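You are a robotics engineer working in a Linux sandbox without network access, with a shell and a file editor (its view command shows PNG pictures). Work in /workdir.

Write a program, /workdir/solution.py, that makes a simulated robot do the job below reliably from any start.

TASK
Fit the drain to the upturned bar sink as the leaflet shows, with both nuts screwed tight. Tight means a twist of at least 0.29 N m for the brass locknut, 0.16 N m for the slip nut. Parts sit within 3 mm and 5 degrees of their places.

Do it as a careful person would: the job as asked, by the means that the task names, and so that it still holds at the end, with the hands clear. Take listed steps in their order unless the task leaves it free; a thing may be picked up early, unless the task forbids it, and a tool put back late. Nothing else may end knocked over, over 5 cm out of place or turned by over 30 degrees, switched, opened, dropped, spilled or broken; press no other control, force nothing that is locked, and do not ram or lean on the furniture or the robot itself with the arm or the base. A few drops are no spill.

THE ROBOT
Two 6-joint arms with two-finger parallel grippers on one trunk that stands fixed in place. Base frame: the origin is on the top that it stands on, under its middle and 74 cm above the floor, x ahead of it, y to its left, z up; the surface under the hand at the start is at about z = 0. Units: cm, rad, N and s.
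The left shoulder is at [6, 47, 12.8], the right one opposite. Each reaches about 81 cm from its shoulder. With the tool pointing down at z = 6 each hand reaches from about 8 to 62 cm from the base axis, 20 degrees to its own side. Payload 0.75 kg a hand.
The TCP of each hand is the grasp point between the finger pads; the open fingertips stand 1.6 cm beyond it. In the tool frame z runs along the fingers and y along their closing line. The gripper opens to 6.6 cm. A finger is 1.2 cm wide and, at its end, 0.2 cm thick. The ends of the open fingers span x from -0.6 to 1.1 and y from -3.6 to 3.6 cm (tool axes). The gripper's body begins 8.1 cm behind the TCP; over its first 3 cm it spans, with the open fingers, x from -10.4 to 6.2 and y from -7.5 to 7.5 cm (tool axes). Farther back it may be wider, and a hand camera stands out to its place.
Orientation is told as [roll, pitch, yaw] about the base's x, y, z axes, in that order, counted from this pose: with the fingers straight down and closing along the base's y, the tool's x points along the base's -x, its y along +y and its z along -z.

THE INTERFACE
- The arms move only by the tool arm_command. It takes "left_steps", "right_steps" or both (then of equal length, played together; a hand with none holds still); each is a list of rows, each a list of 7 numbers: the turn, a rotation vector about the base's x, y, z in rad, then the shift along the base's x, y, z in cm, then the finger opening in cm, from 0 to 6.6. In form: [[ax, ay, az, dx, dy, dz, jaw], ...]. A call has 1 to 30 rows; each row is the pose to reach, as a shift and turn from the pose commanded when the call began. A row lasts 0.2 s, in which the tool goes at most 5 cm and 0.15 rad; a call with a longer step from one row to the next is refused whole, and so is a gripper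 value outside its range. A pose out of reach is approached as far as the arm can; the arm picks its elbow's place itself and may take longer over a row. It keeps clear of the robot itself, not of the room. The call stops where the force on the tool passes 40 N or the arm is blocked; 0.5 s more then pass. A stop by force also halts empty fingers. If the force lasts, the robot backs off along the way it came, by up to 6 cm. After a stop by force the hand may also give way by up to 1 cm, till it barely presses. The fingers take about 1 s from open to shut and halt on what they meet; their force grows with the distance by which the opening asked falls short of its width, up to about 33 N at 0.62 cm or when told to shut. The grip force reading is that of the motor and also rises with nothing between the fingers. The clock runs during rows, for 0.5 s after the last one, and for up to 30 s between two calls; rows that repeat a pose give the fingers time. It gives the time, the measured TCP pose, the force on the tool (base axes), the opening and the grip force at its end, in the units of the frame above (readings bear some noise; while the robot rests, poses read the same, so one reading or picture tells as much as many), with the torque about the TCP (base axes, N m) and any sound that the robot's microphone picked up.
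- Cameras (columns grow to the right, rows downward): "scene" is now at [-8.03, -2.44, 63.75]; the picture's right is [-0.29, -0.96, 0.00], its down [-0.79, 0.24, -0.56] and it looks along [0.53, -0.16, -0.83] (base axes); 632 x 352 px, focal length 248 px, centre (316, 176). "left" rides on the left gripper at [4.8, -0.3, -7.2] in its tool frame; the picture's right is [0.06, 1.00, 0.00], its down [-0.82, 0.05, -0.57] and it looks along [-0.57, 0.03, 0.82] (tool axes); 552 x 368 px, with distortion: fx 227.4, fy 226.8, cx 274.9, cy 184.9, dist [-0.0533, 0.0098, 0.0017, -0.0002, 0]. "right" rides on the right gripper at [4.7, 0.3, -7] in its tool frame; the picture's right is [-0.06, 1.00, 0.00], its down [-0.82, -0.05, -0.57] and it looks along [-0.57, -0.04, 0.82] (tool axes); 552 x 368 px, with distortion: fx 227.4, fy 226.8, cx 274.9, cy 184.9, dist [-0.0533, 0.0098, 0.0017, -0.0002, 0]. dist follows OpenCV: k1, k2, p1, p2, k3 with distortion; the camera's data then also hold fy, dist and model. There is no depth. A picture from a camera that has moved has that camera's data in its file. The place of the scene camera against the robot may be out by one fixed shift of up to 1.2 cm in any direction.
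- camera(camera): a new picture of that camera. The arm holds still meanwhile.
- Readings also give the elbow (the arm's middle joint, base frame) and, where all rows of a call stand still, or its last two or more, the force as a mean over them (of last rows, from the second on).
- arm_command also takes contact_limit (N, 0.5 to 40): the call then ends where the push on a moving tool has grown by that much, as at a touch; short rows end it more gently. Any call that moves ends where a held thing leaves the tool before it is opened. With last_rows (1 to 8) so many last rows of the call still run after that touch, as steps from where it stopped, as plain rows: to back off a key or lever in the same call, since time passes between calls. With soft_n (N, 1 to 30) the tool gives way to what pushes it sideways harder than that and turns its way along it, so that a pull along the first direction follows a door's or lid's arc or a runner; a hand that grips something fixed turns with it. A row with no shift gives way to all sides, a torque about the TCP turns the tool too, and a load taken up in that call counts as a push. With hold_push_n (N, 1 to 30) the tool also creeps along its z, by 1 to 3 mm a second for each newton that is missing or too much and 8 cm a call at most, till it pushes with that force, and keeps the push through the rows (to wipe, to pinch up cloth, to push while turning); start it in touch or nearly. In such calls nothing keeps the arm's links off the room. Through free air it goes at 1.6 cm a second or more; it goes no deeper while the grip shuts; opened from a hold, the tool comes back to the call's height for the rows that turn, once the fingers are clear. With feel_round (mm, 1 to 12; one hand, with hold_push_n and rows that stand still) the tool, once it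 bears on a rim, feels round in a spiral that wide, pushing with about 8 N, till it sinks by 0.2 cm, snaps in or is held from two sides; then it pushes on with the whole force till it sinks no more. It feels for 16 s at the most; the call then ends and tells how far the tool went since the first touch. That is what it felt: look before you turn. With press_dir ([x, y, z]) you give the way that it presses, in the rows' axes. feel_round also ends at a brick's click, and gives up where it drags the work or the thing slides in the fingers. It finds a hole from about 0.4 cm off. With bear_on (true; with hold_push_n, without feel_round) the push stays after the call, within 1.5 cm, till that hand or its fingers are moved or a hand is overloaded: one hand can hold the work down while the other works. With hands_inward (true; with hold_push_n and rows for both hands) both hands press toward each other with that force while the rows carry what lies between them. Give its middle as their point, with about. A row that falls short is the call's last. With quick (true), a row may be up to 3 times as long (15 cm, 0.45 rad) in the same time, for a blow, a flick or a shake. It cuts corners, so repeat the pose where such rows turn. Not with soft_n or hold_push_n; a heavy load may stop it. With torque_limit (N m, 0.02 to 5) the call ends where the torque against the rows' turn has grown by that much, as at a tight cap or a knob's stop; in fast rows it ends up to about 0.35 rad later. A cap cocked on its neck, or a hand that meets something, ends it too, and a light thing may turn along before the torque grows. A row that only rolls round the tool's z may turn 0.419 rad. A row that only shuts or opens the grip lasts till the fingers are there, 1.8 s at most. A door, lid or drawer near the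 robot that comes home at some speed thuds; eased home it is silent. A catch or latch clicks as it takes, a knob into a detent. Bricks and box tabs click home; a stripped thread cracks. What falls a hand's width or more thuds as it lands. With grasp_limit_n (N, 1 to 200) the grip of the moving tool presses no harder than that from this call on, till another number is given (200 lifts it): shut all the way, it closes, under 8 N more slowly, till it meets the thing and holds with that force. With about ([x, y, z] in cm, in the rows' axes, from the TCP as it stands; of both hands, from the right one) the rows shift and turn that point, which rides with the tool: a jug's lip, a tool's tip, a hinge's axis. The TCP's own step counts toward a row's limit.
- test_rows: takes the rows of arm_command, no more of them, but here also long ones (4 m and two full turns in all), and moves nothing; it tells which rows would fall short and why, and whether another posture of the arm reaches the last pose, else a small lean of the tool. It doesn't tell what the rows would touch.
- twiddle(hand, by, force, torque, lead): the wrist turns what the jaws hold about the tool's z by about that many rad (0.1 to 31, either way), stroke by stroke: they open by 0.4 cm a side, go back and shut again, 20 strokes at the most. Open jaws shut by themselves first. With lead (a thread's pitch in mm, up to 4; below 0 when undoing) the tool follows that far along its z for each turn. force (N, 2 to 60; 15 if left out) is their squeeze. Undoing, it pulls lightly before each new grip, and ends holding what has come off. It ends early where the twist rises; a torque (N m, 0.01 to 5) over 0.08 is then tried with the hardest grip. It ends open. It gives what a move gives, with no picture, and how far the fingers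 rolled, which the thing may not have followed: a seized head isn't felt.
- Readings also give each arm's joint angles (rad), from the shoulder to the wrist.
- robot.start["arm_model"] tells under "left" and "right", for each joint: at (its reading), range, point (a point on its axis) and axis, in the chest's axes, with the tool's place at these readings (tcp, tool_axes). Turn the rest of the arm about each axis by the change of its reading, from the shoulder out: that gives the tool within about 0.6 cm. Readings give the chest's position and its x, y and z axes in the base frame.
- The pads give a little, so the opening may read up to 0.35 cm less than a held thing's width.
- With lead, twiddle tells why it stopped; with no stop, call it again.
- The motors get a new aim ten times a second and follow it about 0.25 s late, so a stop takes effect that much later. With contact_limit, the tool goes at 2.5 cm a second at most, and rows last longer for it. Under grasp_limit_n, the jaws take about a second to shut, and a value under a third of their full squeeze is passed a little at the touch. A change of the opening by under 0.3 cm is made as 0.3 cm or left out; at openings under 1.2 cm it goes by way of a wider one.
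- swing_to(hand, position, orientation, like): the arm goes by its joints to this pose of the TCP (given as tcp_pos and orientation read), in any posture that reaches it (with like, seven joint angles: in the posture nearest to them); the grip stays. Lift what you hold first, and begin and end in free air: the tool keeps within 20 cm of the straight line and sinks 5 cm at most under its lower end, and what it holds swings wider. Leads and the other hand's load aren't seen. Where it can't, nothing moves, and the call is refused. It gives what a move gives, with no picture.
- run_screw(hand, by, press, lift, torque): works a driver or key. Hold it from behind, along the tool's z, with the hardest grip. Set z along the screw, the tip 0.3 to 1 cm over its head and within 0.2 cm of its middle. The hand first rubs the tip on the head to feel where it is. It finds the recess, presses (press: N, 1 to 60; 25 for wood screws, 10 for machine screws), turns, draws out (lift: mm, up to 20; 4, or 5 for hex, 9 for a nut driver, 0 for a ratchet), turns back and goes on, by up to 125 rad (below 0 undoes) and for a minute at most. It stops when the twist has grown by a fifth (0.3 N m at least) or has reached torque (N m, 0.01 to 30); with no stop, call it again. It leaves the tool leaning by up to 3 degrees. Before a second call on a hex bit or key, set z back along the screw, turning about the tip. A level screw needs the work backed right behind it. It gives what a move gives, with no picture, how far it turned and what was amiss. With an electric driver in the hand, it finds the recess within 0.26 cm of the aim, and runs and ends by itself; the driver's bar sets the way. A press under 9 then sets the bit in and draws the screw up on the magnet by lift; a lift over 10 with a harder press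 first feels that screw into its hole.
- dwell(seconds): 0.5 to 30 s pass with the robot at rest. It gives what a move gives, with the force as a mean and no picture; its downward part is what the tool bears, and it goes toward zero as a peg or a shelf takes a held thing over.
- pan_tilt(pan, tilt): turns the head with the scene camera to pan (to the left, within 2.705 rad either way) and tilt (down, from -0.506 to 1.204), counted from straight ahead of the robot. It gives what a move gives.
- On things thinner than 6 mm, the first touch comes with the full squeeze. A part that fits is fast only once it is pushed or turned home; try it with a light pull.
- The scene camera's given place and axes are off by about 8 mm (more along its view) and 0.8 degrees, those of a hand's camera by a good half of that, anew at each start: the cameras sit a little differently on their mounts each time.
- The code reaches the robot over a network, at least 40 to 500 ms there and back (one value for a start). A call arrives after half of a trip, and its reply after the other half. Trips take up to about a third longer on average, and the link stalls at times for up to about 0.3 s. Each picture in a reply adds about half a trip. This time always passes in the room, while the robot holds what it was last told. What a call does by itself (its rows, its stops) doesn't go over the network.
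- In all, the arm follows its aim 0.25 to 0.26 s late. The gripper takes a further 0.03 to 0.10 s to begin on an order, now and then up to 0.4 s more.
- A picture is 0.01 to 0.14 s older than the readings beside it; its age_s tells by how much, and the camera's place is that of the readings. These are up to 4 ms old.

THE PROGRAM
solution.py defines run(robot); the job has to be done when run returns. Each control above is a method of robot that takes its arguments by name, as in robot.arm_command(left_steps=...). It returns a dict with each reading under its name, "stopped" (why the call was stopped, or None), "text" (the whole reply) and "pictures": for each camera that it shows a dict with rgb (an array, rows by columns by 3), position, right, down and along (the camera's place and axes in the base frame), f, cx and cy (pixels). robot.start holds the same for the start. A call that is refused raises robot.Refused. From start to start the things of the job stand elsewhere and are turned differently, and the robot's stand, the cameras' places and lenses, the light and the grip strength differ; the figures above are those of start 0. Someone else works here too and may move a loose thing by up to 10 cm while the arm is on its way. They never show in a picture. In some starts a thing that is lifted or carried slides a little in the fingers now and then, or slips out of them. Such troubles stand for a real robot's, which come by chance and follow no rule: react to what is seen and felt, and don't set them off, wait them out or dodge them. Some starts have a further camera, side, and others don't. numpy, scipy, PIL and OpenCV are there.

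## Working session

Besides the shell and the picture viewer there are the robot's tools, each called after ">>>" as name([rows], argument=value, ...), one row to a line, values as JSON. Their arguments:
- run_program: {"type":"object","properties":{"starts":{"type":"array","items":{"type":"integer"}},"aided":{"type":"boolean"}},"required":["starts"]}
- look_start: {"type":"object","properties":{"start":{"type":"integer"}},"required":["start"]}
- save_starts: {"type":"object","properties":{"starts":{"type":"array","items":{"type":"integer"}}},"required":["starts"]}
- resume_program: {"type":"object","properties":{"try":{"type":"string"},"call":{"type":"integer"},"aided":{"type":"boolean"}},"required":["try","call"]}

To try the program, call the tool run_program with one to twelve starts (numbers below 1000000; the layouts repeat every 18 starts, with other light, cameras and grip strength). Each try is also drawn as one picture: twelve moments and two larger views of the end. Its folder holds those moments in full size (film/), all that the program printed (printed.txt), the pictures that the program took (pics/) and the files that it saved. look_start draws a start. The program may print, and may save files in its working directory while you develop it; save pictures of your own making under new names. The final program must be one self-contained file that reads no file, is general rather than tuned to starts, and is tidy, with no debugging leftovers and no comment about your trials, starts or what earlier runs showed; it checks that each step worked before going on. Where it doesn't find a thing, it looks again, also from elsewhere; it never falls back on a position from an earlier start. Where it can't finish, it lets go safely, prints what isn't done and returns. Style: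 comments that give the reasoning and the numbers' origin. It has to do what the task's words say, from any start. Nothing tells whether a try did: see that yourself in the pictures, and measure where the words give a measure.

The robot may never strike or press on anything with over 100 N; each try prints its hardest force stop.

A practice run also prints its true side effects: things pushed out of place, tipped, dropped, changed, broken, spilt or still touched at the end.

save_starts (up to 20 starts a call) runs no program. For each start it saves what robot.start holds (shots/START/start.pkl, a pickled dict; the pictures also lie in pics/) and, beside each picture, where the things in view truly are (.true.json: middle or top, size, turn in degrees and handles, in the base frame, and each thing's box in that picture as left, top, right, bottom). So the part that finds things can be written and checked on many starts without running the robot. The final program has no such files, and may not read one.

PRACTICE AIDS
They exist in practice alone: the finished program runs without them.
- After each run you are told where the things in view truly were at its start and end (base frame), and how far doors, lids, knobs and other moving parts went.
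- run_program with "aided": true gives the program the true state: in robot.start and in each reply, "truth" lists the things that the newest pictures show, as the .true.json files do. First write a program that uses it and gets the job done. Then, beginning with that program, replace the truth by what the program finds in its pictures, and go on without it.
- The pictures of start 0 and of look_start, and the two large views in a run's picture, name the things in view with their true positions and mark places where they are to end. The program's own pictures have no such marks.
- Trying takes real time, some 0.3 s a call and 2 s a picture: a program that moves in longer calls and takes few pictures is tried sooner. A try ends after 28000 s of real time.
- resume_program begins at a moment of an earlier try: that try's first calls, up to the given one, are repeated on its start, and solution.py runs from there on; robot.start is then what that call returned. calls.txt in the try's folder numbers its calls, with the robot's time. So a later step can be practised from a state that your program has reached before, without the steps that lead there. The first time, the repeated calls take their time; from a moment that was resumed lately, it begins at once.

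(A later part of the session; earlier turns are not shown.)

```bash
cd /workdir; for s in 114 115 116 117 118 119 120 121 122 123 124 125; do echo "== $s"; grep -E "DROP|RETAKEN|FAILED|leaflet|Traceback" runs/024_start$s/log.txt | sed -e 's/array//g; s/np.float64//g; s/  */ /g' | cut -c1-190; done
```

```text
== 114
 [c85 343s] DROP friction ring 16 from [32. 18. 24.] true ([33.2, 20.9, 1.8], 18) seen (([23. , 27.3, 1.9]), 0) sink [28. -0. 20.]
 [c98 393s] RETAKEN friction ring ([33.2, 20.9, 1.8], 18) 0.266
 [c121 491s] DROP tailpiece 7 from [ 41. -39. 23.] true ([41.3, -39.2, 4.0], 0) seen (([ 41. , -39.9, 4. ]), 0) sink [28. -0. 20.]
 [c133 522s] RETAKEN tailpiece ([41.2, -39.1, 12.5], 0) 0.326
 [c159 613s] DROP slip nut 7 from [34. 40. 23.] true ([32.4, 40.8, 1.1], 1) seen (([33.6, 40.4, 0.8]), 0) sink [28. -1. 20.]
 [c168 637s] RETAKEN slip nut ([32.4, 40.9, 5.3], 0) 0.131
 [c196 741s] DROP sealing washer 16 from [24. 1. 23.] true ([-0.9, -28.3, 0.8], 0) seen (([ 33.7, -32.2, 0.9]), 15) sink [28. -0. 20.]
 truth c241 drain leaflet [57.4, 26.8, 13.3] 0
 [c263 1008s] RETAKEN sealing washer ([-1.0, -28.3, 5.4], 0) 0.239
 [c286 1112s] DROP pressure cup 6 from [ 48. -16. 22.] true ([47.5, -15.4, 3.1], 0) seen (([ 47.8, -16.2, 2.6]), 0) sink [28. -0. 20.]
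 [c299 1150s] RETAKEN pressure cup ([47.4, -15.5, 6.9], 0) 0.084
 [c327 1274s] DROP locknut 10 from [ 12. -22. 23.] true ([10.0, -24.2, 1.2], 0) seen (([ 10. , -24.3, 0.5]), 0) sink [28. -0. 20.]
 [c342 1317s] RETAKEN locknut ([9.9, -24.3, 5.0], 0) 0.371
 [c374 1423s] DROP rubber gasket 5 from [12. 18. 20.] true ([11.8, 19.4, 0.4], 2) seen (([12.5, 19.2, 0.2]), 0) sink [28. -0. 20.]
 [c384 1449s] RETAKEN rubber gasket ([11.7, 20.1, 4.1], 1) 0.961
 [c412 1537s] DROP slip nut 6 from [34. 42. 22.] true ([33.2, 42.7, 1.1], 6) seen (([34.4, 42.3, 1.1]), 6) sink [28. -0. 20.]
 [c429 1575s] RETAKEN slip nut ([33.1, 42.8, 5.9], 5) 5.397
 [c429 1575s] FAILED slip nut Trouble('there is no way to set the slip nut down')
 [c447 1642s] DROP locknut 5 from [ 32. -24. 20.] true ([32.0, -23.1, 0.8], 0) seen (([ 32. , -23.7, 0.5]), 0) sink [28. -0. 20.]
 [c461 1681s] RETAKEN locknut ([31.7, -23.4, 4.8], 1) 0.744
 [c486 1767s] DROP tailpiece 13 from [ 32. -12. 23.] true ([37.5, -22.5, 2.0], 91) seen (([ 37.5, -23.3, 2.1]), 93) sink [28. -0. 20.]
 [c500 1799s] RETAKEN tailpiece ([37.1, -22.7, 8.4], 91) 90.875
 [c566 2173s] DROP pressure cup 15 from [33. -8. 23.] true ([24.3, -28.1, 2.6], 180) seen (([ 24.2, -28.6, 2.7]), 179) sink [28. -0. 20.]
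 [c654 2646s] RETAKEN pressure cup ([34.8, -33.5, 14.5], 121) 120.373
== 115
 [c116 729s] FAILED tailpiece Trouble('no hand can take the tailpiece where it lies')
 [c138 802s] DROP rubber gasket 10 from [26. 30. 24.] true ([25.2, 33.9, 1.1], 9) seen (([25.2, 33.6, 1. ]), 9) sink [27. 10. 20.]
 [c150 838s] RETAKEN rubber gasket ([25.2, 34.0, 6.4], 10) 9.769
 [c178 976s] DROP friction ring 14 from [33. 26. 24.] true ([34.0, 27.6, 1.7], 7) seen (([33.9, 27.3, 1.7]), 7) sink [27. 10. 20.]
 [c192 1023s] RETAKEN friction ring ([34.0, 27.7, 6.5], 7) 7.284
 [c239 1249s] DROP locknut 13 from [15. -6. 23.] true ([7.0, 2.3, 2.9], 76) seen (([6.6, 2.2, 2.9]), 76) sink [27. 10. 20.]
 [c298 1628s] FAILED locknut Trouble('the left arm was stopped on its way, and 15 goes have not helped')
 [c343 1790s] DROP sealing washer 5 from [42. 7. 20.] true ([42.6, 16.8, 0.8], 180) seen (([42.3, 16.4, 0.8]), 0) sink [27. 10. 20.]
 truth c353 drain leaflet [55.4, 35.0, 13.3] 0
 [c358 1833s] RETAKEN sealing washer ([42.5, 17.2, 4.8], 179) 1.113
 [c412 2151s] DROP pressure cup 14 from [35. -3. 23.] true ([46.6, -44.3, 2.6], 0) seen (([ 45.7, -44.6, 2.6]), 0) sink [27. 10. 20.]
 [c427 2188s] RETAKEN pressure cup ([46.4, -44.2, 6.2], 1) 0.863
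 [c429 2204s] FAILED pressure cup Mishap('the pressure cup slipped out of the fingers')
 [c462 2323s] DROP slip nut 13 from [41. 49. 26.] true ([40.3, 51.3, 1.0], 0) seen (([40.3, 51.1, 0.8]), 0) sink [27. 10. 20.]
 [c472 2355s] RETAKEN slip nut ([40.2, 51.3, 5.1], 1) 0.473
 [c472 2355s] FAILED slip nut Trouble('there is no way to set the slip nut down')
 [c494 2449s] DROP pressure cup 10 from [ 38. -27. 23.] true ([37.8, -28.2, 3.4], 0) seen (([ 37.2, -28.5, 2.6]), 0) sink [27. 10. 20.]
 [c503 2477s] RETAKEN pressure cup ([37.7, -28.2, 6.4], 0) 0.232
== 116
 [c85 333s] DROP tailpiece 11 from [35. -7. 23.] true ([47.9, -12.9, 2.0], 91) seen (([ 47.8, -12.5, 2. ]), 91) sink [27. 0. 20.]
 [c116 437s] RETAKEN tailpiece ([23.7, -28.5, 8.9], 91) 90.343
 [c138 522s] DROP pressure cup 11 from [ 40. -23. 23.] true ([40.6, -26.3, 2.8], 0) seen (([ 40.7, -25.9, 2.6]), 0) sink [27. 0. 20.]
 [c148 549s] RETAKEN pressure cup ([40.4, -26.3, 6.7], 0) 0.176
 [c175 632s] DROP sealing washer 8 from [ 3. -16. 24.] true ([5.1, -25.9, 0.8], 180) seen (([ 5.1, -25.7, 0.8]), 0) sink [27. 0. 20.]
 [c184 666s] RETAKEN sealing washer ([5.0, -25.9, 5.5], 180) 0.089
 [c207 751s] DROP locknut 8 from [ 9. -26. 24.] true ([6.7, -22.0, 0.6], 180) seen (([ 6.7, -21.9, 0.5]), 0) sink [27. 0. 20.]
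 [c216 783s] RETAKEN locknut ([6.7, -22.3, 4.8], 180) 0.264
 [c249 875s] DROP friction ring 7 from [37. 28. 24.] true ([37.2, 27.1, 1.7], 0) seen (([37. , 27.6, 1.7]), 0) sink [27. 0. 20.]
 [c264 925s] RETAKEN friction ring ([37.2, 27.3, 5.8], 0) 0.446
 [c284 1022s] DROP slip nut 3 from [33. 50. 14.] true ([33.3, 48.8, 0.8], 0) seen (([32.9, 49.3, 0.8]), 0) sink [27. 0. 20.]
 [c294 1055s] RETAKEN slip nut ([33.1, 48.8, 5.2], 0) 0.264
 [c317 1146s] DROP rubber gasket 11 from [25. 21. 24.] true ([22.0, 20.4, 2.2], 15) seen (([21.9, 20.7, 2.3]), 14) sink [27. 0. 20.]
 [c326 1179s] RETAKEN rubber gasket ([22.0, 20.3, 6.3], 16) 15.077
 [c357 1301s] DROP slip nut 14 from [20. 6. 28.] true ([-19.7, 33.3, -73.2], 0) seen (([16.7, 2. , 5.5]), 123) sink [27. 0. 20.]
 [c357 1304s] FAILED slip nut Trouble('no hand can take the slip nut where it lies')
 [c384 1386s] DROP locknut 8 from [ 14. -19. 23.] true ([8.3, -19.8, 0.6], 180) seen (([ 8.3, -19.6, 0.5]), 0) sink [27. 0. 20.]
 [c391 1407s] RETAKEN locknut ([8.2, -19.9, 4.7], 179) 0.47
 [c418 1482s] DROP tailpiece 5 from [ 24. -29. 23.] true ([22.6, -34.4, 2.0], 92) seen (([ 22.7, -34.3, 2.1]), 89) sink [27. 0. 20.]
 [c431 1517s] RETAKEN tailpiece ([22.5, -34.3, 8.6], 91) 90.699
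 [c454 1604s] DROP pressure cup 7 from [ 34. -38. 23.] true ([34.2, -38.4, 2.8], 0) seen (([ 34.3, -38.1, 2.6]), 0) sink [27. 0. 20.]
 [c461 1626s] RETAKEN pressure cup ([34.2, -38.3, 6.8], 0) 0.083
== 117
 [c80 348s] DROP slip nut 11 from [28. 33. 25.] true ([23.2, 42.2, 0.8], 0) seen (([23.3, 42.2, 0.8]), 0) sink [28. -0. 20.]
 [c89 386s] RETAKEN slip nut ([23.3, 42.1, 5.4], 0) 0.035
 [c116 492s] DROP tailpiece 9 from [ 29. -34. 23.] true ([26.5, -36.3, 4.2], 0) seen (([ 26.5, -36.3, 4. ]), 0) sink [28. -0. 20.]
 [c124 517s] RETAKEN tailpiece ([26.4, -36.3, 12.3], 1) 0.493
 [c148 606s] DROP pressure cup 6 from [ 48. -13. 22.] true ([48.3, -12.2, 3.0], 1) seen (([ 48.1, -12.5, 2.6]), 0) sink [28. -0. 20.]
 [c165 641s] RETAKEN pressure cup ([48.1, -12.3, 6.8], 0) 0.641
 [c190 734s] DROP rubber gasket 9 from [23. 26. 24.] true ([25.6, 25.1, 1.1], 9) seen (([25.7, 25.1, 1. ]), 9) sink [28. -0. 20.]
 [c201 769s] RETAKEN rubber gasket ([25.6, 25.3, 6.5], 10) 11.119
 [c228 881s] DROP friction ring 16 from [31. 5. 24.] true ([34.7, 18.0, 1.4], 166) seen (([34.8, 18. , 1.3]), 12) sink [28. -0. 20.]
 [c235 918s] RETAKEN friction ring ([34.7, 18.1, 6.1], 168) 11.784
 [c263 1054s] DROP locknut 11 from [ 13. -13. 25.] true ([9.5, -16.0, 0.6], 0) seen (([ 9.5, -16. , 0.5]), 0) sink [28. -0. 20.]
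 [c270 1088s] RETAKEN locknut ([9.6, -16.2, 4.6], 0) 0.463
 [c304 1211s] DROP sealing washer 14 from [29. -7. 23.] true ([30.6, -26.5, 0.8], 0) seen (([ 30.6, -26.5, 0.8]), 0) sink [28. -0. 20.]
 [c311 1235s] RETAKEN sealing washer ([30.5, -26.4, 5.6], 0) 0.885
 [c337 1375s] DROP pressure cup 11 from [ 22. -17. 23.] true ([20.4, -22.1, 3.6], 12) seen (([ 20.4, -22.1, 3.6]), 12) sink [28. -0. 20.]
 [c352 1413s] RETAKEN pressure cup ([20.4, -22.5, 8.3], 10) 10.535
 [c381 1500s] DROP tailpiece 8 from [ 35. -37. 23.] true ([34.4, -38.4, 4.5], 0) seen (([ 34.4, -38.4, 4. ]), 0) sink [28. -0. 20.]
 [c397 1534s] RETAKEN tailpiece ([34.4, -38.4, 12.2], 0) 0.367
 [c427 1645s] DROP locknut 6 from [ 34. -31. 22.] true ([34.1, -31.5, 0.6], 0) seen (([ 34.1, -31.6, 0.5]), 0) sink [28. -0. 20.]
 [c449 1708s] RETAKEN locknut ([34.2, -31.5, 4.7], 1) 0.4
 [c478 1795s] DROP slip nut 7 from [34. 44. 23.] true ([26.8, 42.2, 0.8], 180) seen (([26.9, 42.2, 0.9]), 180) sink [28. -0. 20.]
 [c748 2495s] FAILED slip nut Trouble('set down for a better grasp, and 15 goes have not helped')
== 118
 [c88 347s] DROP tailpiece 3 from [ 42. -45. 18.] true ([41.9, -45.4, 4.0], 0) seen (([ 41.8, -45.2, 4. ]), 0) sink [32. 0. 20.]
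 [c97 377s] RETAKEN tailpiece ([42.0, -45.3, 12.5], 0) 0.317
 [c124 463s] DROP rubber gasket 4 from [27. 27. 20.] true ([21.8, 30.1, 1.3], 173) seen (([21.5, 30.1, 1. ]), 10) sink [32. 0. 20.]
 [c138 502s] RETAKEN rubber gasket ([21.9, 29.9, 6.3], 171) 8.886
 [c164 587s] DROP friction ring 6 from [42. 27. 23.] true ([42.2, 27.3, 1.7], 0) seen (([42. , 27.4, 1.7]), 0) sink [32. 0. 20.]
 [c181 620s] RETAKEN friction ring ([42.5, 27.4, 5.7], 2) 3.737
 [c212 712s] DROP pressure cup 8 from [ 51. -21. 23.] true ([48.9, -23.0, 2.6], 0) seen (([ 48.7, -22.8, 2.6]), 0) sink [32. 0. 20.]
 [c228 746s] RETAKEN pressure cup ([48.6, -23.1, 6.6], 1) 0.679
 [c253 848s] DROP sealing washer 10 from [ 18. -15. 23.] true ([16.9, -24.0, 0.8], 1) seen (([ 16.8, -23.9, 0.8]), 0) sink [32. 0. 20.]
 [c262 882s] RETAKEN sealing washer ([16.9, -24.0, 5.3], 0) 0.348
 [c263 893s] FAILED sealing washer Mishap('the sealing washer slipped out of the fingers')
 [c288 996s] DROP slip nut 13 from [44. 25. 27.] true ([50.2, 26.9, 2.4], 39) seen (([50. , 27.1, 2.2]), 174) sink [32. 0. 20.]
 truth c305 drain leaflet [64.1, 26.1, 13.3] 0
 truth c342 drain leaflet [64.9, 26.0, 13.3] 0
 [c365 1400s] RETAKEN slip nut ([50.8, 27.4, 5.0], 0) 0.504
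 [c389 1481s] DROP locknut 6 from [ 31. -32. 22.] true ([31.6, -31.7, 0.6], 0) seen (([ 31.5, -31.6, 0.5]), 0) sink [32. 0. 20.]
 [c402 1512s] RETAKEN locknut ([31.4, -31.8, 4.7], 0) 0.131
 [c446 1665s] DROP pressure cup 10 from [ 28. -19. 23.] true ([27.0, -21.1, 3.7], 12) seen (([ 26.9, -21. , 3.6]), 12) sink [32. 0. 20.]
 [c461 1704s] RETAKEN pressure cup ([26.9, -21.1, 8.4], 12) 11.728
 [c462 1709s] FAILED pressure cup Mishap('the pressure cup slipped out of the fingers')
 [c479 1765s] DROP locknut 3 from [ 40. -30. 14.] true ([39.2, -30.5, 0.6], 0) seen (([ 39.1, -30.4, 0.5]), 0) sink [32. 0. 20.]
 [c489 1788s] RETAKEN locknut ([39.0, -30.5, 4.7], 0) 0.149
 [c519 1875s] DROP tailpiece 14 from [ 43. -21. 23.] true ([43.3, -23.4, 4.4], 0) seen (([ 43.2, -23.3, 4. ]), 0) sink [32. 0. 20.]
 [c532 1907s] RETAKEN tailpiece ([43.1, -23.6, 12.4], 0) 0.16
 [c556 1987s] DROP slip nut 10 from [43. 38. 24.] true ([41.8, 40.8, 1.1], 0) seen (([41.6, 41. , 0.8]), 0) sink [32. 0. 20.]
 [c567 2013s] RETAKEN slip nut ([41.5, 41.0, 5.2], 1) 0.617
== 119
 [c85 380s] DROP slip nut 16 from [45. 14. 27.] true ([45.4, 16.3, 1.9], 26) seen (([45.6, 16.5, 2. ]), 26) sink [33. -5. 20.]
 [c92 413s] RETAKEN slip nut ([45.3, 16.2, 7.3], 26) 26.141
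 [c113 514s] DROP locknut 11 from [ 34. -24. 23.] true ([33.1, -26.0, 0.9], 0) seen (([ 33.7, -21.9, 2.5]), 58) sink [33. -5. 20.]
 [c115 545s] FAILED locknut Trouble('no hand can take the locknut where it lies')
 [c133 625s] DROP sealing washer 7 from [ 56. -47. 23.] true ([55.6, -46.9, 0.9], 0) seen (([ 56. , -46.8, 0.8]), 0) sink [33. -5. 20.]
 [c145 650s] RETAKEN sealing washer ([55.5, -46.9, 5.1], 0) 0.235
 [c165 729s] DROP tailpiece 6 from [ 23. -27. 23.] true ([20.4, -34.1, 2.0], 91) seen (([ 20.7, -34.4, 2.1]), 91) sink [33. -5. 20.]
 [c172 756s] RETAKEN tailpiece ([20.4, -34.3, 8.7], 91) 89.9
 [c198 859s] DROP pressure cup 9 from [ 50. -26. 23.] true ([50.4, -29.5, 2.8], 0) seen (([ 50.7, -29.4, 2.6]), 0) sink [33. -5. 20.]
 [c206 891s] RETAKEN pressure cup ([50.2, -29.6, 6.9], 0) 0.469
 [c232 994s] DROP rubber gasket 5 from [27. 23. 21.] true ([29.5, 22.3, 0.4], 2) seen (([29.8, 22.5, 0.2]), 0) sink [33. -5. 20.]
 [c248 1056s] RETAKEN rubber gasket ([29.3, 22.5, 3.6], 3) 3.274
 [c271 1156s] DROP friction ring 5 from [42. 22. 21.] true ([42.0, 22.2, 1.7], 0) seen (([42.3, 22.4, 1.8]), 0) sink [33. -5. 20.]
 [c286 1197s] RETAKEN friction ring ([42.0, 22.5, 5.5], 1) 0.613
 [c287 1203s] FAILED friction ring Mishap('the friction ring slipped out of the fingers')
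 [c313 1288s] DROP pressure cup 5 from [ 12. -16. 20.] true ([12.0, -14.2, 2.6], 0) seen (([ 12.3, -14.1, 2.6]), 0) sink [33. -5. 20.]
 [c322 1315s] RETAKEN pressure cup ([12.0, -14.2, 7.0], 0) 0.051
 [c345 1394s] DROP slip nut 5 from [38. 44. 20.] true ([37.8, 43.7, 0.8], 0) seen (([38. , 43.8, 0.8]), 0) sink [33. -5. 20.]
 [c352 1419s] RETAKEN slip nut ([37.7, 43.7, 5.1], 0) 0.317
 [c380 1512s] DROP tailpiece 4 from [ 36. -30. 21.] true ([31.9, -36.0, 2.0], 91) seen (([ 32.2, -35.8, 2.2]), 84) sink [33. -5. 20.]
 [c390 1551s] RETAKEN tailpiece ([31.9, -36.1, 8.7], 91) 90.329
== 120
 [c84 338s] DROP tailpiece 14 from [ 41. -36. 23.] true ([40.5, -38.4, 4.0], 0) seen (([ 40.4, -38.9, 4. ]), 0) sink [28. -5. 20.]
 [c93 369s] RETAKEN tailpiece ([40.5, -38.2, 12.7], 0) 0.283
 [c129 502s] DROP pressure cup 6 from [ 43. -17. 22.] true ([54.3, -16.3, 2.6], 0) seen (([ 54.4, -16.9, 2.6]), 0) sink [28. -5. 20.]
 [c147 533s] RETAKEN pressure cup ([54.1, -16.4, 6.4], 1) 0.792
 [c177 633s] DROP rubber gasket 11 from [25. 17. 24.] true ([24.2, 19.2, 1.1], 9) seen (([24.5, 18.9, 1. ]), 9) sink [28. -5. 20.]
 [c185 662s] RETAKEN rubber gasket ([23.9, 19.2, 6.4], 9) 10.29
 [c210 779s] DROP locknut 10 from [ 34. -24. 23.] true ([31.9, -27.6, 0.6], 1) seen (([ 32. , -27.8, 0.5]), 0) sink [28. -5. 20.]
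 [c220 806s] RETAKEN locknut ([32.0, -27.4, 5.0], 0) 0.372
 [c247 898s] DROP friction ring 11 from [36. 12. 24.] true ([36.5, 15.8, 1.9], 2) seen (([36.8, 15.3, 1.9]), 0) sink [28. -5. 20.]
 [c260 936s] RETAKEN friction ring ([36.2, 16.3, 5.2], 8) 6.335
 [c283 1049s] DROP sealing washer 7 from [ 29. -36. 23.] true ([29.9, -36.4, 0.8], 0) seen (([ 29.8, -36.8, 0.8]), 0) sink [28. -5. 20.]
 [c295 1085s] RETAKEN sealing washer ([29.8, -36.4, 5.5], 0) 0.288
 [c295 1085s] FAILED sealing washer Trouble('there is no way to set the sealing washer down')
 [c313 1161s] DROP slip nut 5 from [34. 41. 20.] true ([33.5, 41.7, 0.8], 0) seen (([34.1, 41.3, 0.8]), 0) sink [28. -5. 20.]
 [c322 1186s] RETAKEN slip nut ([33.2, 41.7, 5.1], 1) 0.446
 [c356 1338s] DROP tailpiece 15 from [ 34. -17. 23.] true ([34.5, -19.0, 3.5], 78) seen (([27. , 0. , 15.5]), 75) sink [28. -5. 20.]
 [c356 1341s] FAILED tailpiece Trouble('no hand can take the tailpiece where it lies')
 [c372 1397s] DROP slip nut 6 from [34. 44. 22.] true ([33.5, 44.4, 1.0], 0) seen (([34.1, 44. , 0.8]), 0) sink [28. -5. 20.]
 [c379 1419s] RETAKEN slip nut ([33.3, 44.5, 5.1], 0) 0.342
 [c403 1521s] DROP pressure cup 7 from [ 18. -28. 23.] true ([23.7, -27.9, 3.6], 11) seen (([ 23.6, -28.2, 3.6]), 11) sink [28. -5. 20.]
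 [c411 1552s] RETAKEN pressure cup ([23.8, -28.0, 8.7], 11) 10.858
 [c431 1624s] DROP locknut 8 from [ 34. -29. 23.] true ([34.3, -29.6, 1.2], 0) seen (([ 34.2, -30.1, 0.5]), 0) sink [28. -5. 20.]
 [c443 1653s] RETAKEN locknut ([34.2, -29.8, 4.9], 0) 0.342
== 121
 [c81 352s] DROP tailpiece 9 from [34. -9. 23.] true ([39.1, -31.3, 2.0], 91) seen (([ 39.2, -31.1, 2. ]), 90) sink [22. 5. 20.]
 [c88 389s] RETAKEN tailpiece ([39.0, -31.4, 8.0], 91) 90.865
 [c117 508s] DROP pressure cup 13 from [ 30. -15. 23.] true ([31.7, -16.0, 2.6], 0) seen (([ 31.7, -15.9, 2.6]), 0) sink [22. 5. 20.]
 [c130 535s] RETAKEN pressure cup ([31.6, -16.2, 6.4], 0) 0.177
 [c156 628s] DROP slip nut 12 from [24. 48. 24.] true ([22.7, 49.3, 0.8], 0) seen (([22.5, 49.4, 0.8]), 0) sink [22. 5. 20.]
 [c163 649s] RETAKEN slip nut ([22.5, 49.3, 5.8], 0) 0.346
 [c163 649s] FAILED slip nut Trouble('there is no way to set the slip nut down')
 [c181 712s] DROP friction ring 16 from [36. 19. 24.] true ([34.1, 21.4, 0.5], 4) seen (([34. , 21.5, 0.5]), 5) sink [22. 5. 20.]
 [c189 740s] RETAKEN friction ring ([33.9, 21.2, 4.9], 5) 4.41
 [c213 848s] DROP locknut 3 from [ 6. -29. 14.] true ([7.1, -28.7, 0.6], 0) seen (([ 7.3, -28.7, 0.5]), 0) sink [22. 5. 20.]
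 [c227 892s] RETAKEN locknut ([7.2, -28.8, 4.7], 0) 0.343
 [c256 999s] DROP rubber gasket 6 from [19. 29. 23.] true ([19.5, 29.4, 1.1], 9) seen (([19.4, 29.5, 1.1]), 9) sink [22. 5. 20.]
 [c268 1041s] RETAKEN rubber gasket ([19.5, 29.3, 6.6], 9) 10.496
 [c291 1148s] DROP sealing washer 5 from [ 19. -22. 20.] true ([20.4, -29.0, 0.8], 0) seen (([ 11.5, -16.2, 0.8]), 0) sink [22. 5. 20.]
 [c322 1312s] RETAKEN sealing washer ([20.3, -28.9, 5.2], 0) 0.568
 [c353 1411s] DROP locknut 10 from [ 35. -39. 23.] true ([30.2, -44.3, 0.6], 0) seen (([ 30.3, -44.2, 0.5]), 0) sink [22. 5. 20.]
 [c362 1435s] RETAKEN locknut ([30.0, -44.3, 4.7], 0) 0.029
 [c407 1583s] DROP tailpiece 5 from [ 12. -16. 22.] true ([15.6, -21.3, 2.0], 91) seen (([ 15.6, -21.3, 2.1]), 90) sink [22. 5. 20.]
 [c423 1624s] RETAKEN tailpiece ([15.5, -21.3, 8.6], 91) 90.725
 [c448 1718s] DROP pressure cup 13 from [ 33. -14. 23.] true ([33.9, -15.6, 2.6], 0) seen (([ 33.9, -15.5, 2.6]), 0) sink [22. 5. 20.]
 [c458 1741s] RETAKEN pressure cup ([33.7, -15.8, 6.5], 0) 0.228
== 122
 [c85 329s] DROP friction ring 10 from [36. 21. 24.] true ([36.8, 24.8, 1.7], 0) seen (([36.2, 24.9, 1.8]), 0) sink [27. 0. 20.]
 [c93 362s] RETAKEN friction ring ([36.7, 24.9, 5.5], 1) 0.247
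 [c132 486s] DROP slip nut 14 from [34. 42. 25.] true ([33.4, 44.1, 1.0], 0) seen (([32.8, 44.2, 0.8]), 0) sink [27. 0. 20.]
 [c147 535s] RETAKEN slip nut ([33.1, 44.1, 4.6], 0) 0.214
 [c171 628s] DROP rubber gasket 12 from [25. 21. 24.] true ([23.9, 19.1, 1.5], 13) seen (([23.3, 19.1, 1.4]), 13) sink [27. 0. 20.]
 [c179 656s] RETAKEN rubber gasket ([23.7, 19.2, 7.0], 14) 12.576
 [c251 1161s] DROP pressure cup 13 from [37. -8. 23.] true ([54.4, -43.5, 2.6], 0) seen (([ 54.2, -43.3, 2.6]), 0) sink [27. 0. 20.]
 [c261 1190s] RETAKEN pressure cup ([54.3, -43.5, 6.7], 0) 0.244
 [c285 1281s] DROP tailpiece 12 from [ 36. -26. 23.] true ([68.1, -32.7, 2.0], 91) seen (([ 67.8, -32.4, 2. ]), 92) sink [27. 0. 20.]
 [c439 1699s] FAILED tailpiece Trouble('the fingers did not get down to the tailpiece, and 15 goes have not helped')
 [c461 1760s] DROP locknut 12 from [ 25. -14. 23.] true ([25.3, -19.9, 1.6], 22) seen (([ 25. , -19.8, 1.6]), 25) sink [27. 0. 20.]
 [c469 1785s] RETAKEN locknut ([25.1, -19.9, 7.0], 22) 21.908
 [c493 1869s] DROP sealing washer 15 from [ 22. -25. 28.] true ([21.3, -23.2, 0.8], 0) seen (([ 21.1, -23.1, 0.8]), 0) sink [27. 0. 20.]
 [c504 1898s] RETAKEN sealing washer ([21.3, -23.1, 5.3], 0) 0.509
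 [c526 1978s] DROP locknut 10 from [ 37. -38. 23.] true ([35.8, -40.6, 0.9], 0) seen (([ 35.7, -40.5, 0.6]), 0) sink [27. 0. 20.]
 [c534 2005s] RETAKEN locknut ([35.6, -40.5, 4.9], 0) 0.506
 [c560 2105s] DROP pressure cup 15 from [29. -7. 23.] true ([35.6, -37.1, 3.2], 6) seen (([ 35.5, -37. , 3.1]), 6) sink [27. 0. 20.]
 [c567 2130s] RETAKEN pressure cup ([35.5, -37.1, 7.8], 7) 6.599
 [c593 2218s] DROP slip nut 3 from [12. 20. 14.] true ([13.3, 20.3, 0.8], 0) seen (([12.7, 20.3, 0.8]), 0) sink [27. 0. 20.]
 [c607 2247s] RETAKEN slip nut ([13.2, 20.5, 5.4], 0) 0.332
== 123
 [c85 341s] DROP slip nut 3 from [33. 50. 14.] true ([32.4, 50.0, 0.8], 0) seen (([33. , 49.7, 0.8]), 0) sink [33. 5. 20.]
 [c94 371s] RETAKEN slip nut ([32.4, 49.8, 5.5], 0) 0.299
 [c120 468s] DROP sealing washer 11 from [ 53. -22. 23.] true ([56.0, -36.4, 0.8], 180) seen (([ 56.4, -36.7, 0.8]), 0) sink [33. 5. 20.]
 [c127 488s] RETAKEN sealing washer ([55.9, -36.6, 5.4], 180) 0.403
 [c128 494s] FAILED sealing washer Mishap('the sealing washer slipped out of the fingers')
 [c176 640s] DROP rubber gasket 16 from [33. 8. 24.] true ([33.8, 43.9, 0.2], 0) seen (([34.4, 43.6, 0.2]), 0) sink [33. 5. 20.]
 [c190 666s] RETAKEN rubber gasket ([33.4, 43.8, 4.0], 0) 0.753
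 [c221 757s] DROP locknut 6 from [ 34. -33. 22.] true ([33.8, -32.9, 0.6], 0) seen (([ 34.3, -33.2, 0.5]), 0) sink [33. 5. 20.]
 [c229 783s] RETAKEN locknut ([33.8, -32.9, 4.7], 0) 0.131
 [c230 789s] FAILED locknut Mishap('the locknut slipped out of the fingers')
 [c253 849s] DROP friction ring 8 from [43. 32. 24.] true ([42.4, 31.9, 1.7], 0) seen (([43. , 31.7, 1.7]), 0) sink [33. 5. 20.]
 [c261 887s] RETAKEN friction ring ([42.5, 31.8, 5.9], 1) 0.887
 [c290 1026s] DROP pressure cup 10 from [ 49. -14. 23.] true ([50.1, -17.9, 2.7], 0) seen (([ 50.6, -18.1, 2.6]), 0) sink [33. 5. 20.]
 [c307 1066s] RETAKEN pressure cup ([49.9, -18.0, 5.6], 0) 0.212
 [c308 1070s] FAILED pressure cup Mishap('the pressure cup slipped out of the fingers')
 [c333 1170s] DROP tailpiece 13 from [31. 1. 23.] true ([31.2, -2.2, 15.3], 1) seen (([31.7, -2.3, 15.2]), 0) sink [33. 5. 20.]
 [c343 1200s] RETAKEN tailpiece ([31.1, -2.1, 23.4], 1) 2.478
 [c368 1303s] DROP slip nut 11 from [19. 11. 26.] true ([11.2, 15.7, 0.8], 180) seen (([11.8, 15.4, 0.8]), 180) sink [33. 5. 20.]
 [c426 1502s] FAILED slip nut Trouble('no hand can take the slip nut where it lies')
 [c449 1594s] DROP tailpiece 12 from [ 36. -38. 27.] true ([37.9, -39.5, 4.0], 0) seen (([ 38.5, -39.7, 4. ]), 0) sink [33. 5. 20.]
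 [c459 1621s] RETAKEN tailpiece ([37.8, -39.6, 12.1], 1) 0.784
 [c492 1747s] DROP pressure cup 8 from [ 50. -17. 23.] true ([56.2, -14.1, 2.8], 1) seen (([ 56.9, -14.3, 2.6]), 0) sink [33. 5. 20.]
 [c502 1770s] RETAKEN pressure cup ([56.2, -14.3, 6.2], 1) 0.572
 [c503 1774s] FAILED pressure cup Mishap('the pressure cup slipped out of the fingers')
 [c537 1875s] DROP locknut 14 from [ 38. -19. 23.] true ([37.0, -21.1, 0.8], 0) seen (([ 37.6, -21.4, 0.5]), 0) sink [33. 5. 20.]
 [c551 1905s] RETAKEN locknut ([36.7, -21.4, 4.4], 0) 0.273
== 124
 [c83 352s] DROP tailpiece 16 from [36. -2. 23.] true ([47.2, -7.7, 1.9], 91) seen (([28.1, -8.7, 13.9]), 78) sink [32. 0. 20.]
 truth c91 drain leaflet [65.9, 35.8, 13.3] 0
 [c112 640s] FAILED tailpiece Trouble('no hand can take the tailpiece where it lies')
 [c163 952s] DROP pressure cup 7 from [ 47. -11. 22.] true ([67.6, -18.1, 2.6], 180) seen (([ 67.2, -18.2, 2.6]), 180) sink [32. 0. 20.]
 [c374 2050s] FAILED pressure cup Trouble('the pressure cup is nowhere to be seen')
 [c407 2150s] DROP locknut 3 from [ 12. -21. 14.] true ([12.0, -22.0, 0.6], 0) seen (([ 11.5, -21.8, 0.6]), 0) sink [32. 0. 20.]
 [c427 2215s] RETAKEN locknut ([17.1, -27.4, 4.8], 0) 0.368
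 [c458 2300s] DROP rubber gasket 8 from [28. 26. 24.] true ([29.1, 36.2, 0.2], 180) seen (([29.1, 36.4, 0.2]), 0) sink [32. 0. 20.]
 [c469 2322s] RETAKEN rubber gasket ([29.3, 36.2, 3.4], 173) 5.637
 [c498 2404s] DROP slip nut 9 from [30. 48. 24.] true ([32.9, 46.8, 1.1], 5) seen (([32.9, 47. , 1.1]), 4) sink [32. 0. 20.]
 [c509 2435s] RETAKEN slip nut ([32.8, 46.7, 5.6], 5) 4.45
 [c545 2536s] DROP friction ring 15 from [37. 21. 24.] true ([37.9, 22.3, 1.9], 19) seen (([40.2, 44. , 0.1]), 0) sink [32. 0. 20.]
 [c570 2585s] RETAKEN friction ring ([37.9, 22.3, 1.9], 19) 0.284
 [c596 2659s] DROP sealing washer 7 from [ 48. -26. 23.] true ([44.8, -24.9, 0.8], 0) seen (([ 44.3, -24.8, 0.8]), 0) sink [32. 0. 20.]
 [c606 2682s] RETAKEN sealing washer ([44.6, -25.0, 5.2], 0) 0.4
 [c637 2777s] DROP slip nut 15 from [24. 0. 29.] true ([-34.7, -30.4, -73.2], 0) seen (([18.4, 6.7, 3.5]), 89) sink [32. 0. 20.]
 [c677 3015s] FAILED slip nut Trouble('no hand can take the slip nut where it lies')
 [c693 3070s] DROP locknut 9 from [ 38. -33. 23.] true ([37.0, -35.8, 0.6], 0) seen (([ 36.5, -35.8, 0.6]), 0) sink [32. 0. 20.]
 [c700 3090s] RETAKEN locknut ([37.0, -35.9, 4.9], 0) 0.355
== 125
 [c80 345s] DROP friction ring 12 from [35. 11. 24.] true ([36.2, 14.0, 1.2], 12) seen (([35.6, 14.2, 1.2]), 12) sink [27. -5. 20.]
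 [c88 383s] RETAKEN friction ring ([36.1, 14.0, 5.7], 11) 11.723
 [c116 487s] DROP pressure cup 6 from [ 37. -30. 22.] true ([38.0, -30.4, 2.6], 0) seen (([ 37.8, -30.2, 2.6]), 0) sink [27. -5. 20.]
 [c131 519s] RETAKEN pressure cup ([37.8, -30.4, 6.8], 0) 0.372
 [c154 602s] DROP locknut 6 from [ 22. -44. 22.] true ([23.2, -45.7, 0.6], 0) seen (([ 23.1, -45.6, 0.5]), 0) sink [27. -5. 20.]
 [c166 635s] RETAKEN locknut ([23.2, -45.9, 5.0], 0) 0.397
 [c189 717s] DROP slip nut 9 from [32. 31. 24.] true ([48.0, 59.0, 0.8], 0) seen (([47.2, 59.4, 0.8]), 0) sink [27. -5. 20.]
 [c197 745s] RETAKEN slip nut ([47.8, 59.0, 5.1], 0) 0.518
 truth c201 drain leaflet [57.3, 18.1, 13.3] 0
 [c226 845s] DROP rubber gasket 3 from [22. 22. 15.] true ([21.7, 22.9, 1.8], 0) seen (([21.2, 23. , 1.8]), 0) sink [27. -5. 20.]
 [c236 893s] RETAKEN rubber gasket ([21.5, 22.9, 5.9], 0) 0.699
 [c261 1023s] DROP tailpiece 10 from [ 43. -43. 23.] true ([42.7, -45.7, 4.0], 0) seen (([ 42.6, -45.5, 4. ]), 0) sink [27. -5. 20.]
 [c268 1057s] RETAKEN tailpiece ([42.6, -45.7, 10.8], 0) 0.917
 [c301 1218s] DROP sealing washer 16 from [24. -9. 23.] true ([21.8, -12.2, 12.0], 0) seen (([ 21.4, -12.1, 12. ]), 0) sink [27. -5. 20.]
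 [c308 1267s] RETAKEN sealing washer ([21.8, -12.4, 16.2], 0) 0.298
 [c332 1353s] DROP slip nut 9 from [36. 29. 24.] true ([35.2, 31.7, 0.9], 0) seen (([34.5, 31.9, 0.8]), 0) sink [27. -5. 20.]
 [c345 1384s] RETAKEN slip nut ([34.9, 31.7, 5.0], 1) 0.735
 [c377 1522s] DROP tailpiece 10 from [ 25. -25. 23.] true ([32.1, -46.6, 2.0], 91) seen (([ 31.8, -46.4, 2.1]), 91) sink [27. -5. 20.]
 [c386 1553s] RETAKEN tailpiece ([32.2, -46.5, 7.9], 91) 90.579
 [c407 1636s] DROP locknut 15 from [ 29. -17. 23.] true ([-36.1, -59.2, -73.4], 0) seen (([ 27.1, -22. , 5.6]), 82) sink [27. -5. 20.]
 truth c512 drain leaflet [58.7, 18.0, 13.3] 0
 truth c517 drain leaflet [58.1, 17.0, 13.3] 0
 truth c520 drain leaflet [58.9, 17.1, 13.3] 0
 truth c528 drain leaflet [60.0, 16.7, 14.1] 6
 truth c529 drain leaflet [58.7, 16.8, 13.3] 0
 truth c532 drain leaflet [62.3, 15.7, 14.1] 6
 truth c534 drain leaflet [60.9, 15.7, 13.3] 0
 truth c535 drain leaflet [62.8, 15.7, 14.4] 8
 truth c537 drain leaflet [60.9, 15.7, 13.3] 0
 truth c539 drain leaflet [62.9, 15.7, 14.4] 9
 [c539 2310s] FAILED locknut Trouble('no hand can take the locknut where it lies')
 truth c540 drain leaflet [60.9, 15.7, 13.3] 0
 [c587 2529s] DROP pressure cup 15 from [ 29. -11. 23.] true ([41.1, -56.5, 2.6], 180) seen (([ 40.7, -56.3, 2.6]), 179) sink [27. -5. 20.]
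 [c745 3246s] FAILED pressure cup Trouble('the pressure cup is nowhere to be seen')
```

```bash
cd /workdir && sed -n '1,/FAILED/p' runs/024_start115/log.txt | sed -e 's/array//g; s/np.float64//g; s/  */ /g' | cut -c1-250; ls runs/024_start115/dbg_0[5-9]* runs/024_start115/dbg_1[01]*
```

```text
 [c3 6s] aim left [-4.228 -0.283 2.694 3.428 1.198 -2.827] [ 7.192 6.054 -6.012 0.996 1.123 3.945] [0. 0. 0. 0. 0. 0.]
 [c6 14s] aim right [-1.323 2.377 1.279 1.404 0.175 -1.358] [ 3.36 8.067 -10.175 4.002 4.504 1.898] [0. 0. 0. 0. 0. 0.]
 [c48 193s] gather friction ring 2.731 [37.992 40.062 1.6 ]
 [c48 193s] gather sealing washer 2.262 [50.207 4.727 0. ]
 [c48 193s] gather rubber gasket 1.867 [22.965 41.327 1.6 ]
 [c48 193s] gather pressure cup 1.75 [ 32.419 -20.316 0. ]
 [c48 193s] gather strainer 0.774 [28.728 12.086 19.96 ]
 [c48 193s] gather slip nut 0.688 [38.454 61.213 0. ]
 [c48 193s] gather locknut 0.4 [ 11.181 -23.601 0. ]
 [c56 255s] study right 4
 [c63 276s] study left 3
 [c65 284s] spot tailpiece [(0.22, ([19. , 21.9, 1. ]), 1.53), (0.16, ([ 30.1, -14.9, 4.1]), 1.56), (0.15, ([ 29.2, -15.6, 3.8]), 1.58), (0.12, ([37.4, 20.7, 3.6]), 1.58)]
 [c67 297s] spot tailpiece [(0.09, ([18.6, 23.4, 1.6]), 1.56), (0.08, ([17.5, 22.7, 2.1]), 1.59), (0.05, ([21.7, 22.1, 16.1]), 3.05), (0.05, ([18.1, 21.2, 2.2]), 1.56)]
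 [c67 303s] identify [None, None, None, None, None]
 [c70 326s] spot tailpiece [(0.37, ([ 69.5, -17.2, 2. ]), 1.55), (0.12, ([31.4, 0.7, 11.3]), 1.6), (0.12, ([33.1, 7.9, 14.2]), 1.63), (0.11, ([31.9, 1.7, 10.9]), 1.56)]
 [c72 337s] spot tailpiece [(0.09, ([ 71.6, -16.2, 0.8]), 1.59), (0.06, ([ 71.8, -12.5, 0.4]), 1.64), (0.06, ([ 71.6, -16.3, 0.9]), 1.55), (0.04, ([ 71.2, -14.6, 1.1]), 1.64)]
 [c72 340s] identify [(0.68, 1.78, ([ 72.4, -15.4, 0.2]), np.False_), (0.66, 1.8, ([ 73.2, -11.8, -0.4]), np.False_), (0.7, 1.35, ([ 72.7, -16.2, -0. ]), np.False_), (0.67, 1.35, ([ 72.6, -16.2, 0. ]), np.False_), (0.64, 1.13, ([ 73. , -11.8, -0.3]),
 [c75 362s] spot tailpiece [(0.21, ([19. , 20.5, 14.7]), 1.59), (0.2, ([18.4, 22.4, 1.6]), 1.68), (0.14, ([18.2, 22.4, 1.3]), 1.55), (0.14, ([19.2, 22.1, 3.4]), 1.62)]
 [c77 377s] spot tailpiece [(0.02, ([17. , 16.7, 13.8]), 1.59), (0.02, ([18.4, 19.9, 15.9]), 0.02), (0.01, ([16.9, 16.8, 14. ]), 1.57), (0.01, ([18.2, 20.6, 13.7]), 1.59)]
 [c77 389s] identify [None, None, None, None, (0.63, 2.92, ([17.4, 20.2, 16.3]), True)]
 [c77 389s] friction ring [37.067 37.056 1.61 ] 10
 [c77 389s] sealing washer [46.952 2.1 0.013] 20
 [c77 389s] rubber gasket [22.08 37.209 1.586] 9
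 [c77 389s] pressure cup [ 29.856 -21.215 -0.011] 13
 [c77 389s] strainer [27.219 9.652 19.955] 20
 [c77 389s] slip nut [36.194 58.142 0. ] 4
 [c77 389s] locknut [ 9.022 -25.164 0.001] 5
 [c77 389s] tailpiece [16.474 20.229 20.125] 0
 [c77 389s] CHECKPOINT 0
 [c77 394s] detour? inf 7.4
 [c77 394s] plan tailpiece [16.474 20.229 20.125] left 3.0 0.524 5.2 2.915
 [c79 412s] ends [None, None]
 [c79 418s] spot tailpiece [(0.39, ([16.1, 20.4, 3.4]), 1.69), (0.29, ([15.9, 10.9, 4.7]), 1.56), (0.25, ([16.2, 15.8, 0.8]), 1.58), (0.18, ([16.2, 6.7, 0.9]), 1.58)]
 [c81 432s] spot tailpiece [(0.22, ([19.5, 21.6, 14.2]), 1.58), (0.18, ([19.2, 21.3, 14.2]), 1.59), (0.1, ([17.9, 20.9, 14.2]), 1.59), (0.09, ([17.9, 23.7, 3.1]), 1.57)]
 [c81 439s] identify [None, (0.76, 1.6, ([20. , 21.5, 14.3]), np.False_), None, (0.68, 1.57, ([19. , 21.5, 14.3]), np.False_), (0.64, 1.56, ([19.7, 21.8, 14.2]), np.False_)]
 [c81 439s] MISHAP the tailpiece is not where it was
 [c83 456s] spot tailpiece [(0.22, ([19. , 20.6, 14.4]), 1.59), (0.19, ([18.2, 22.6, 0.4]), 1.61), (0.14, ([20.6, 22.8, 2.9]), 1.61), (0.13, ([18.2, 22.4, 1.1]), 1.56)]
 [c85 468s] spot tailpiece [(0.14, ([23.3, 20.6, 13.3]), 1.72), (0.1, ([17.6, 21.2, 4.1]), 1.55), (0.07, ([23. , 21.8, 14.8]), 1.54), (0.05, ([23.3, 20.7, 13. ]), 1.74)]
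 [c85 472s] identify [None, (0.71, 1.4, ([17.7, 20.3, 4.4]), np.False_), None, None, (0.81, 1.31, ([17.2, 21.8, 2.9]), np.False_)]
 [c87 489s] spot tailpiece [(0.15, ([ 30. , -14.7, 4.3]), 1.56), (0.14, ([19.1, 21.8, 1.2]), 1.55), (0.12, ([38.4, 20.5, 1.7]), 1.63), (0.11, ([ 29.3, -14.9, 4.2]), 1.56)]
 [c90 501s] spot tailpiece [(0.02, ([ 28.4, -14.8, 2.1]), 1.56), (0.02, ([ 26.7, -15.6, 5.3]), 0.01), (0.01, ([ 26.5, -15.8, 1. ]), 1.52), (0.01, ([ 26.9, -15.9, 4.2]), 3.12)]
 [c90 504s] identify [(0.68, 1.8, ([ 29.1, -14. , 1. ]), np.False_), None, None, (0.65, 1.31, ([ 28.7, -14.4, 2.2]), np.False_), None]
 [c93 522s] spot tailpiece [(0.14, ([21.3, 20.4, 13.7]), 1.55), (0.09, ([48.7, 24.1, 3.8]), 0.02), (0.08, ([20. , 23.1, 3.7]), 1.63), (0.08, ([46.6, 29.9, 2.7]), 1.6)]
 [c95 543s] spot tailpiece [(0.14, ([20. , 17.8, 14.3]), 1.57), (0.11, ([18.7, 19.1, 13. ]), 1.63), (0.06, ([20.5, 23.6, 1.7]), 1.54), (0.05, ([20.9, 18.8, 14.3]), 1.62)]
 [c95 554s] identify [(0.66, 1.58, ([20. , 17.8, 14.3]), np.False_), (0.64, 1.41, ([18.1, 18.7, 13.1]), True), None, None, None]
 [c95 557s] cost 2.64
 [c95 557s] plan tailpiece [18.198 22.633 12.454] left 1.2 0.175 5.2 1.409
 [c97 570s] ends [None, None]
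 [c97 574s] spot tailpiece [(0.36, ([16.8, 18. , 14.4]), 1.67), (0.28, ([ 16.4, -14.5, 3.6]), 1.59), (0.23, ([16.3, 20.4, 2. ]), 1.74), (0.23, ([16.2, 20.2, 2. ]), 1.62)]
 [c99 583s] spot tailpiece [(0.14, ([16. , 21.1, 1.6]), 1.61), (0.14, ([18.5, 16.4, 13.7]), 1.61), (0.13, ([18.6, 19.8, 14.4]), 1.65), (0.1, ([18.8, 17. , 15. ]), 1.59)]
 [c99 591s] identify [(0.76, 1.93, ([16. , 21.5, -0.4]), np.False_), (0.72, 2.25, ([18.8, 16.4, 15.1]), True), (0.66, 1.28, ([18.7, 18.8, 14.7]), True), (0.63, 1.5, ([15.9, 19.7, 1.5]), np.False_), None]
 [c99 591s] MISHAP the tailpiece is not where it was
 [c99 595s] detour? 4.62 8.366
 [c99 595s] cost 4.62
 [c99 595s] plan tailpiece [19.21 13.345 17.641] left 1.3 0.349 5.2 2.255
 [c102 612s] ends [None, None]
 [c102 616s] spot tailpiece [(0.14, ([18.5, 22.4, 0.5]), 1.62), (0.11, ([21.7, 22.4, 0.8]), 1.61), (0.09, ([22.3, 22.3, 1.4]), 1.57), (0.09, ([17.3, 21.1, 2.6]), 1.59)]
 [c105 636s] spot tailpiece [(0.1, ([19.7, 21.7, 13.5]), 1.59), (0.09, ([17.7, 23. , 3.5]), 1.59), (0.06, ([18.4, 23.5, 1.8]), 1.59), (0.05, ([21.1, 20.8, 13.6]), 1.6)]
 [c105 644s] identify [(0.64, 1.58, ([19.2, 21.8, 13.6]), True), None, None, None, None]
 [c105 645s] MISHAP the tailpiece is not where it was
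 [c105 648s] detour? 5.218 6.427
 [c105 648s] cost 5.218
 [c105 648s] plan tailpiece [23.057 20.919 13.61 ] left 0.4 0.349 5.2 1.58
 [c108 667s] ends [None, None]
 [c108 672s] spot tailpiece [(0.23, ([42.7, 32.5, 3.8]), 1.52), (0.17, ([47.1, 32.5, 2.4]), 1.59), (0.14, ([43.9, 34.6, 3.2]), 1.61), (0.12, ([17.5, 20.9, 0.9]), 1.48)]
 [c111 689s] spot tailpiece [(0.09, ([46.6, 30.4, 1.4]), 1.57), (0.06, ([46.8, 31. , 1. ]), 1.59), (0.06, ([47.2, 31.9, 0.7]), 1.56), (0.05, ([46.9, 34.5, 0.5]), 1.57)]
 [c111 692s] identify [(0.74, 1.55, ([47.3, 30.1, 1.5]), np.False_), (0.64, 1.54, ([47.4, 30.4, -0.4]), np.False_), None, (0.63, 1.57, ([48.1, 30.3, -0. ]), np.False_), (0.69, 1.55, ([47.3, 30.1, -0.1]), np.False_)]
 [c111 692s] MISHAP the tailpiece is not where it was
 [c113 703s] spot tailpiece [(0.15, ([ 30.2, -15. , 3.9]), 1.55), (0.14, ([18.9, 21.9, 0.7]), 1.57), (0.13, ([36.9, 20.9, 4.8]), 1.61), (0.08, ([ 29.7, -15.3, 4. ]), 1.54)]
 [c116 718s] spot tailpiece [(0.01, ([ 27.6, -14.9, 0.4]), 1.57), (0.01, ([ 27. , -15.4, 4.7]), 0.02), (0.01, ([ 26.7, -16.4, 1.3]), 1.55)]
 [c116 724s] identify [(0.64, 1.67, ([ 28.8, -14.7, 1.6]), np.False_), None, None, (0.62, 1.43, ([ 28.7, -15.3, 2.2]), True), None]
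 [c116 729s] detour? inf inf
 [c116 729s] FAILED tailpiece Trouble('no hand can take the tailpiece where it lies')
runs/024_start115/dbg_065.jpg
runs/024_start115/dbg_067.jpg
runs/024_start115/dbg_070.jpg
runs/024_start115/dbg_072.jpg
runs/024_start115/dbg_075.jpg
runs/024_start115/dbg_077.jpg
runs/024_start115/dbg_079.jpg
runs/024_start115/dbg_081.jpg
runs/024_start115/dbg_083.jpg
runs/024_start115/dbg_085.jpg
runs/024_start115/dbg_087.jpg
runs/024_start115/dbg_090.jpg
runs/024_start115/dbg_093.jpg
runs/024_start115/dbg_095.jpg
runs/024_start115/dbg_097.jpg
runs/024_start115/dbg_099.jpg
runs/024_start115/dbg_102.jpg
runs/024_start115/dbg_105.jpg
runs/024_start115/dbg_108.jpg
runs/024_start115/dbg_111.jpg
runs/024_start115/dbg_113.jpg
runs/024_start115/dbg_116.jpg
```

```bash
cd /workdir && cat dev/mont.py | head -20; ls runs/024_start115/pics/*.png | sed -n 1,30p | xargs -n1 basename | tr '\n' ' '; python3 dev/mont.py tmp/m.png 3 0.9 1 $(ls runs/024_start115/pics/*right.png | sed -n 2,10p)
```

```text
import sys,cv2,numpy as np,glob
# usage: mont.py out cols scale rot files...
out,cols,sc,rot=sys.argv[1],int(sys.argv[2]),float(sys.argv[3]),int(sys.argv[4])
ims=[]
for f in sys.argv[5:]:
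    im=cv2.imread(f)
    if rot: im=im[::-1,::-1].copy()
    im=cv2.resize(im,None,fx=sc,fy=sc,interpolation=cv2.INTER_CUBIC)
    cv2.putText(im,f.split('/')[-1][:-4],(5,18),0,0.55,(0,255,255),2)
    ims.append(im)
h=max(i.shape[0] for i in ims);w=max(i.shape[1] for i in ims)
ims=[cv2.copyMakeBorder(i,0,h-i.shape[0],0,w-i.shape[1],0) for i in ims]
while len(ims)%cols: ims.append(np.zeros_like(ims[0]))
cv2.imwrite(out,np.vstack([np.hstack(ims[i:i+cols]) for i in range(0,len(ims),cols)]))
000_left.png 000_right.png 000_scene.png 000_side.png 010_left.png 013_left.png 015_left.png 018_left.png 020_left.png 023_left.png 025_left.png 028_left.png 030_left.png 033_left.png 037_right.png 039_right.png 042_right.png 044_right.png 047_right.png 049_right.png 052_right.png 054_right.png 057_right.png 059_right.png 064_right.png 066_right.png 069_right.png 071_right.png 075_left.png 078_left.png 
```

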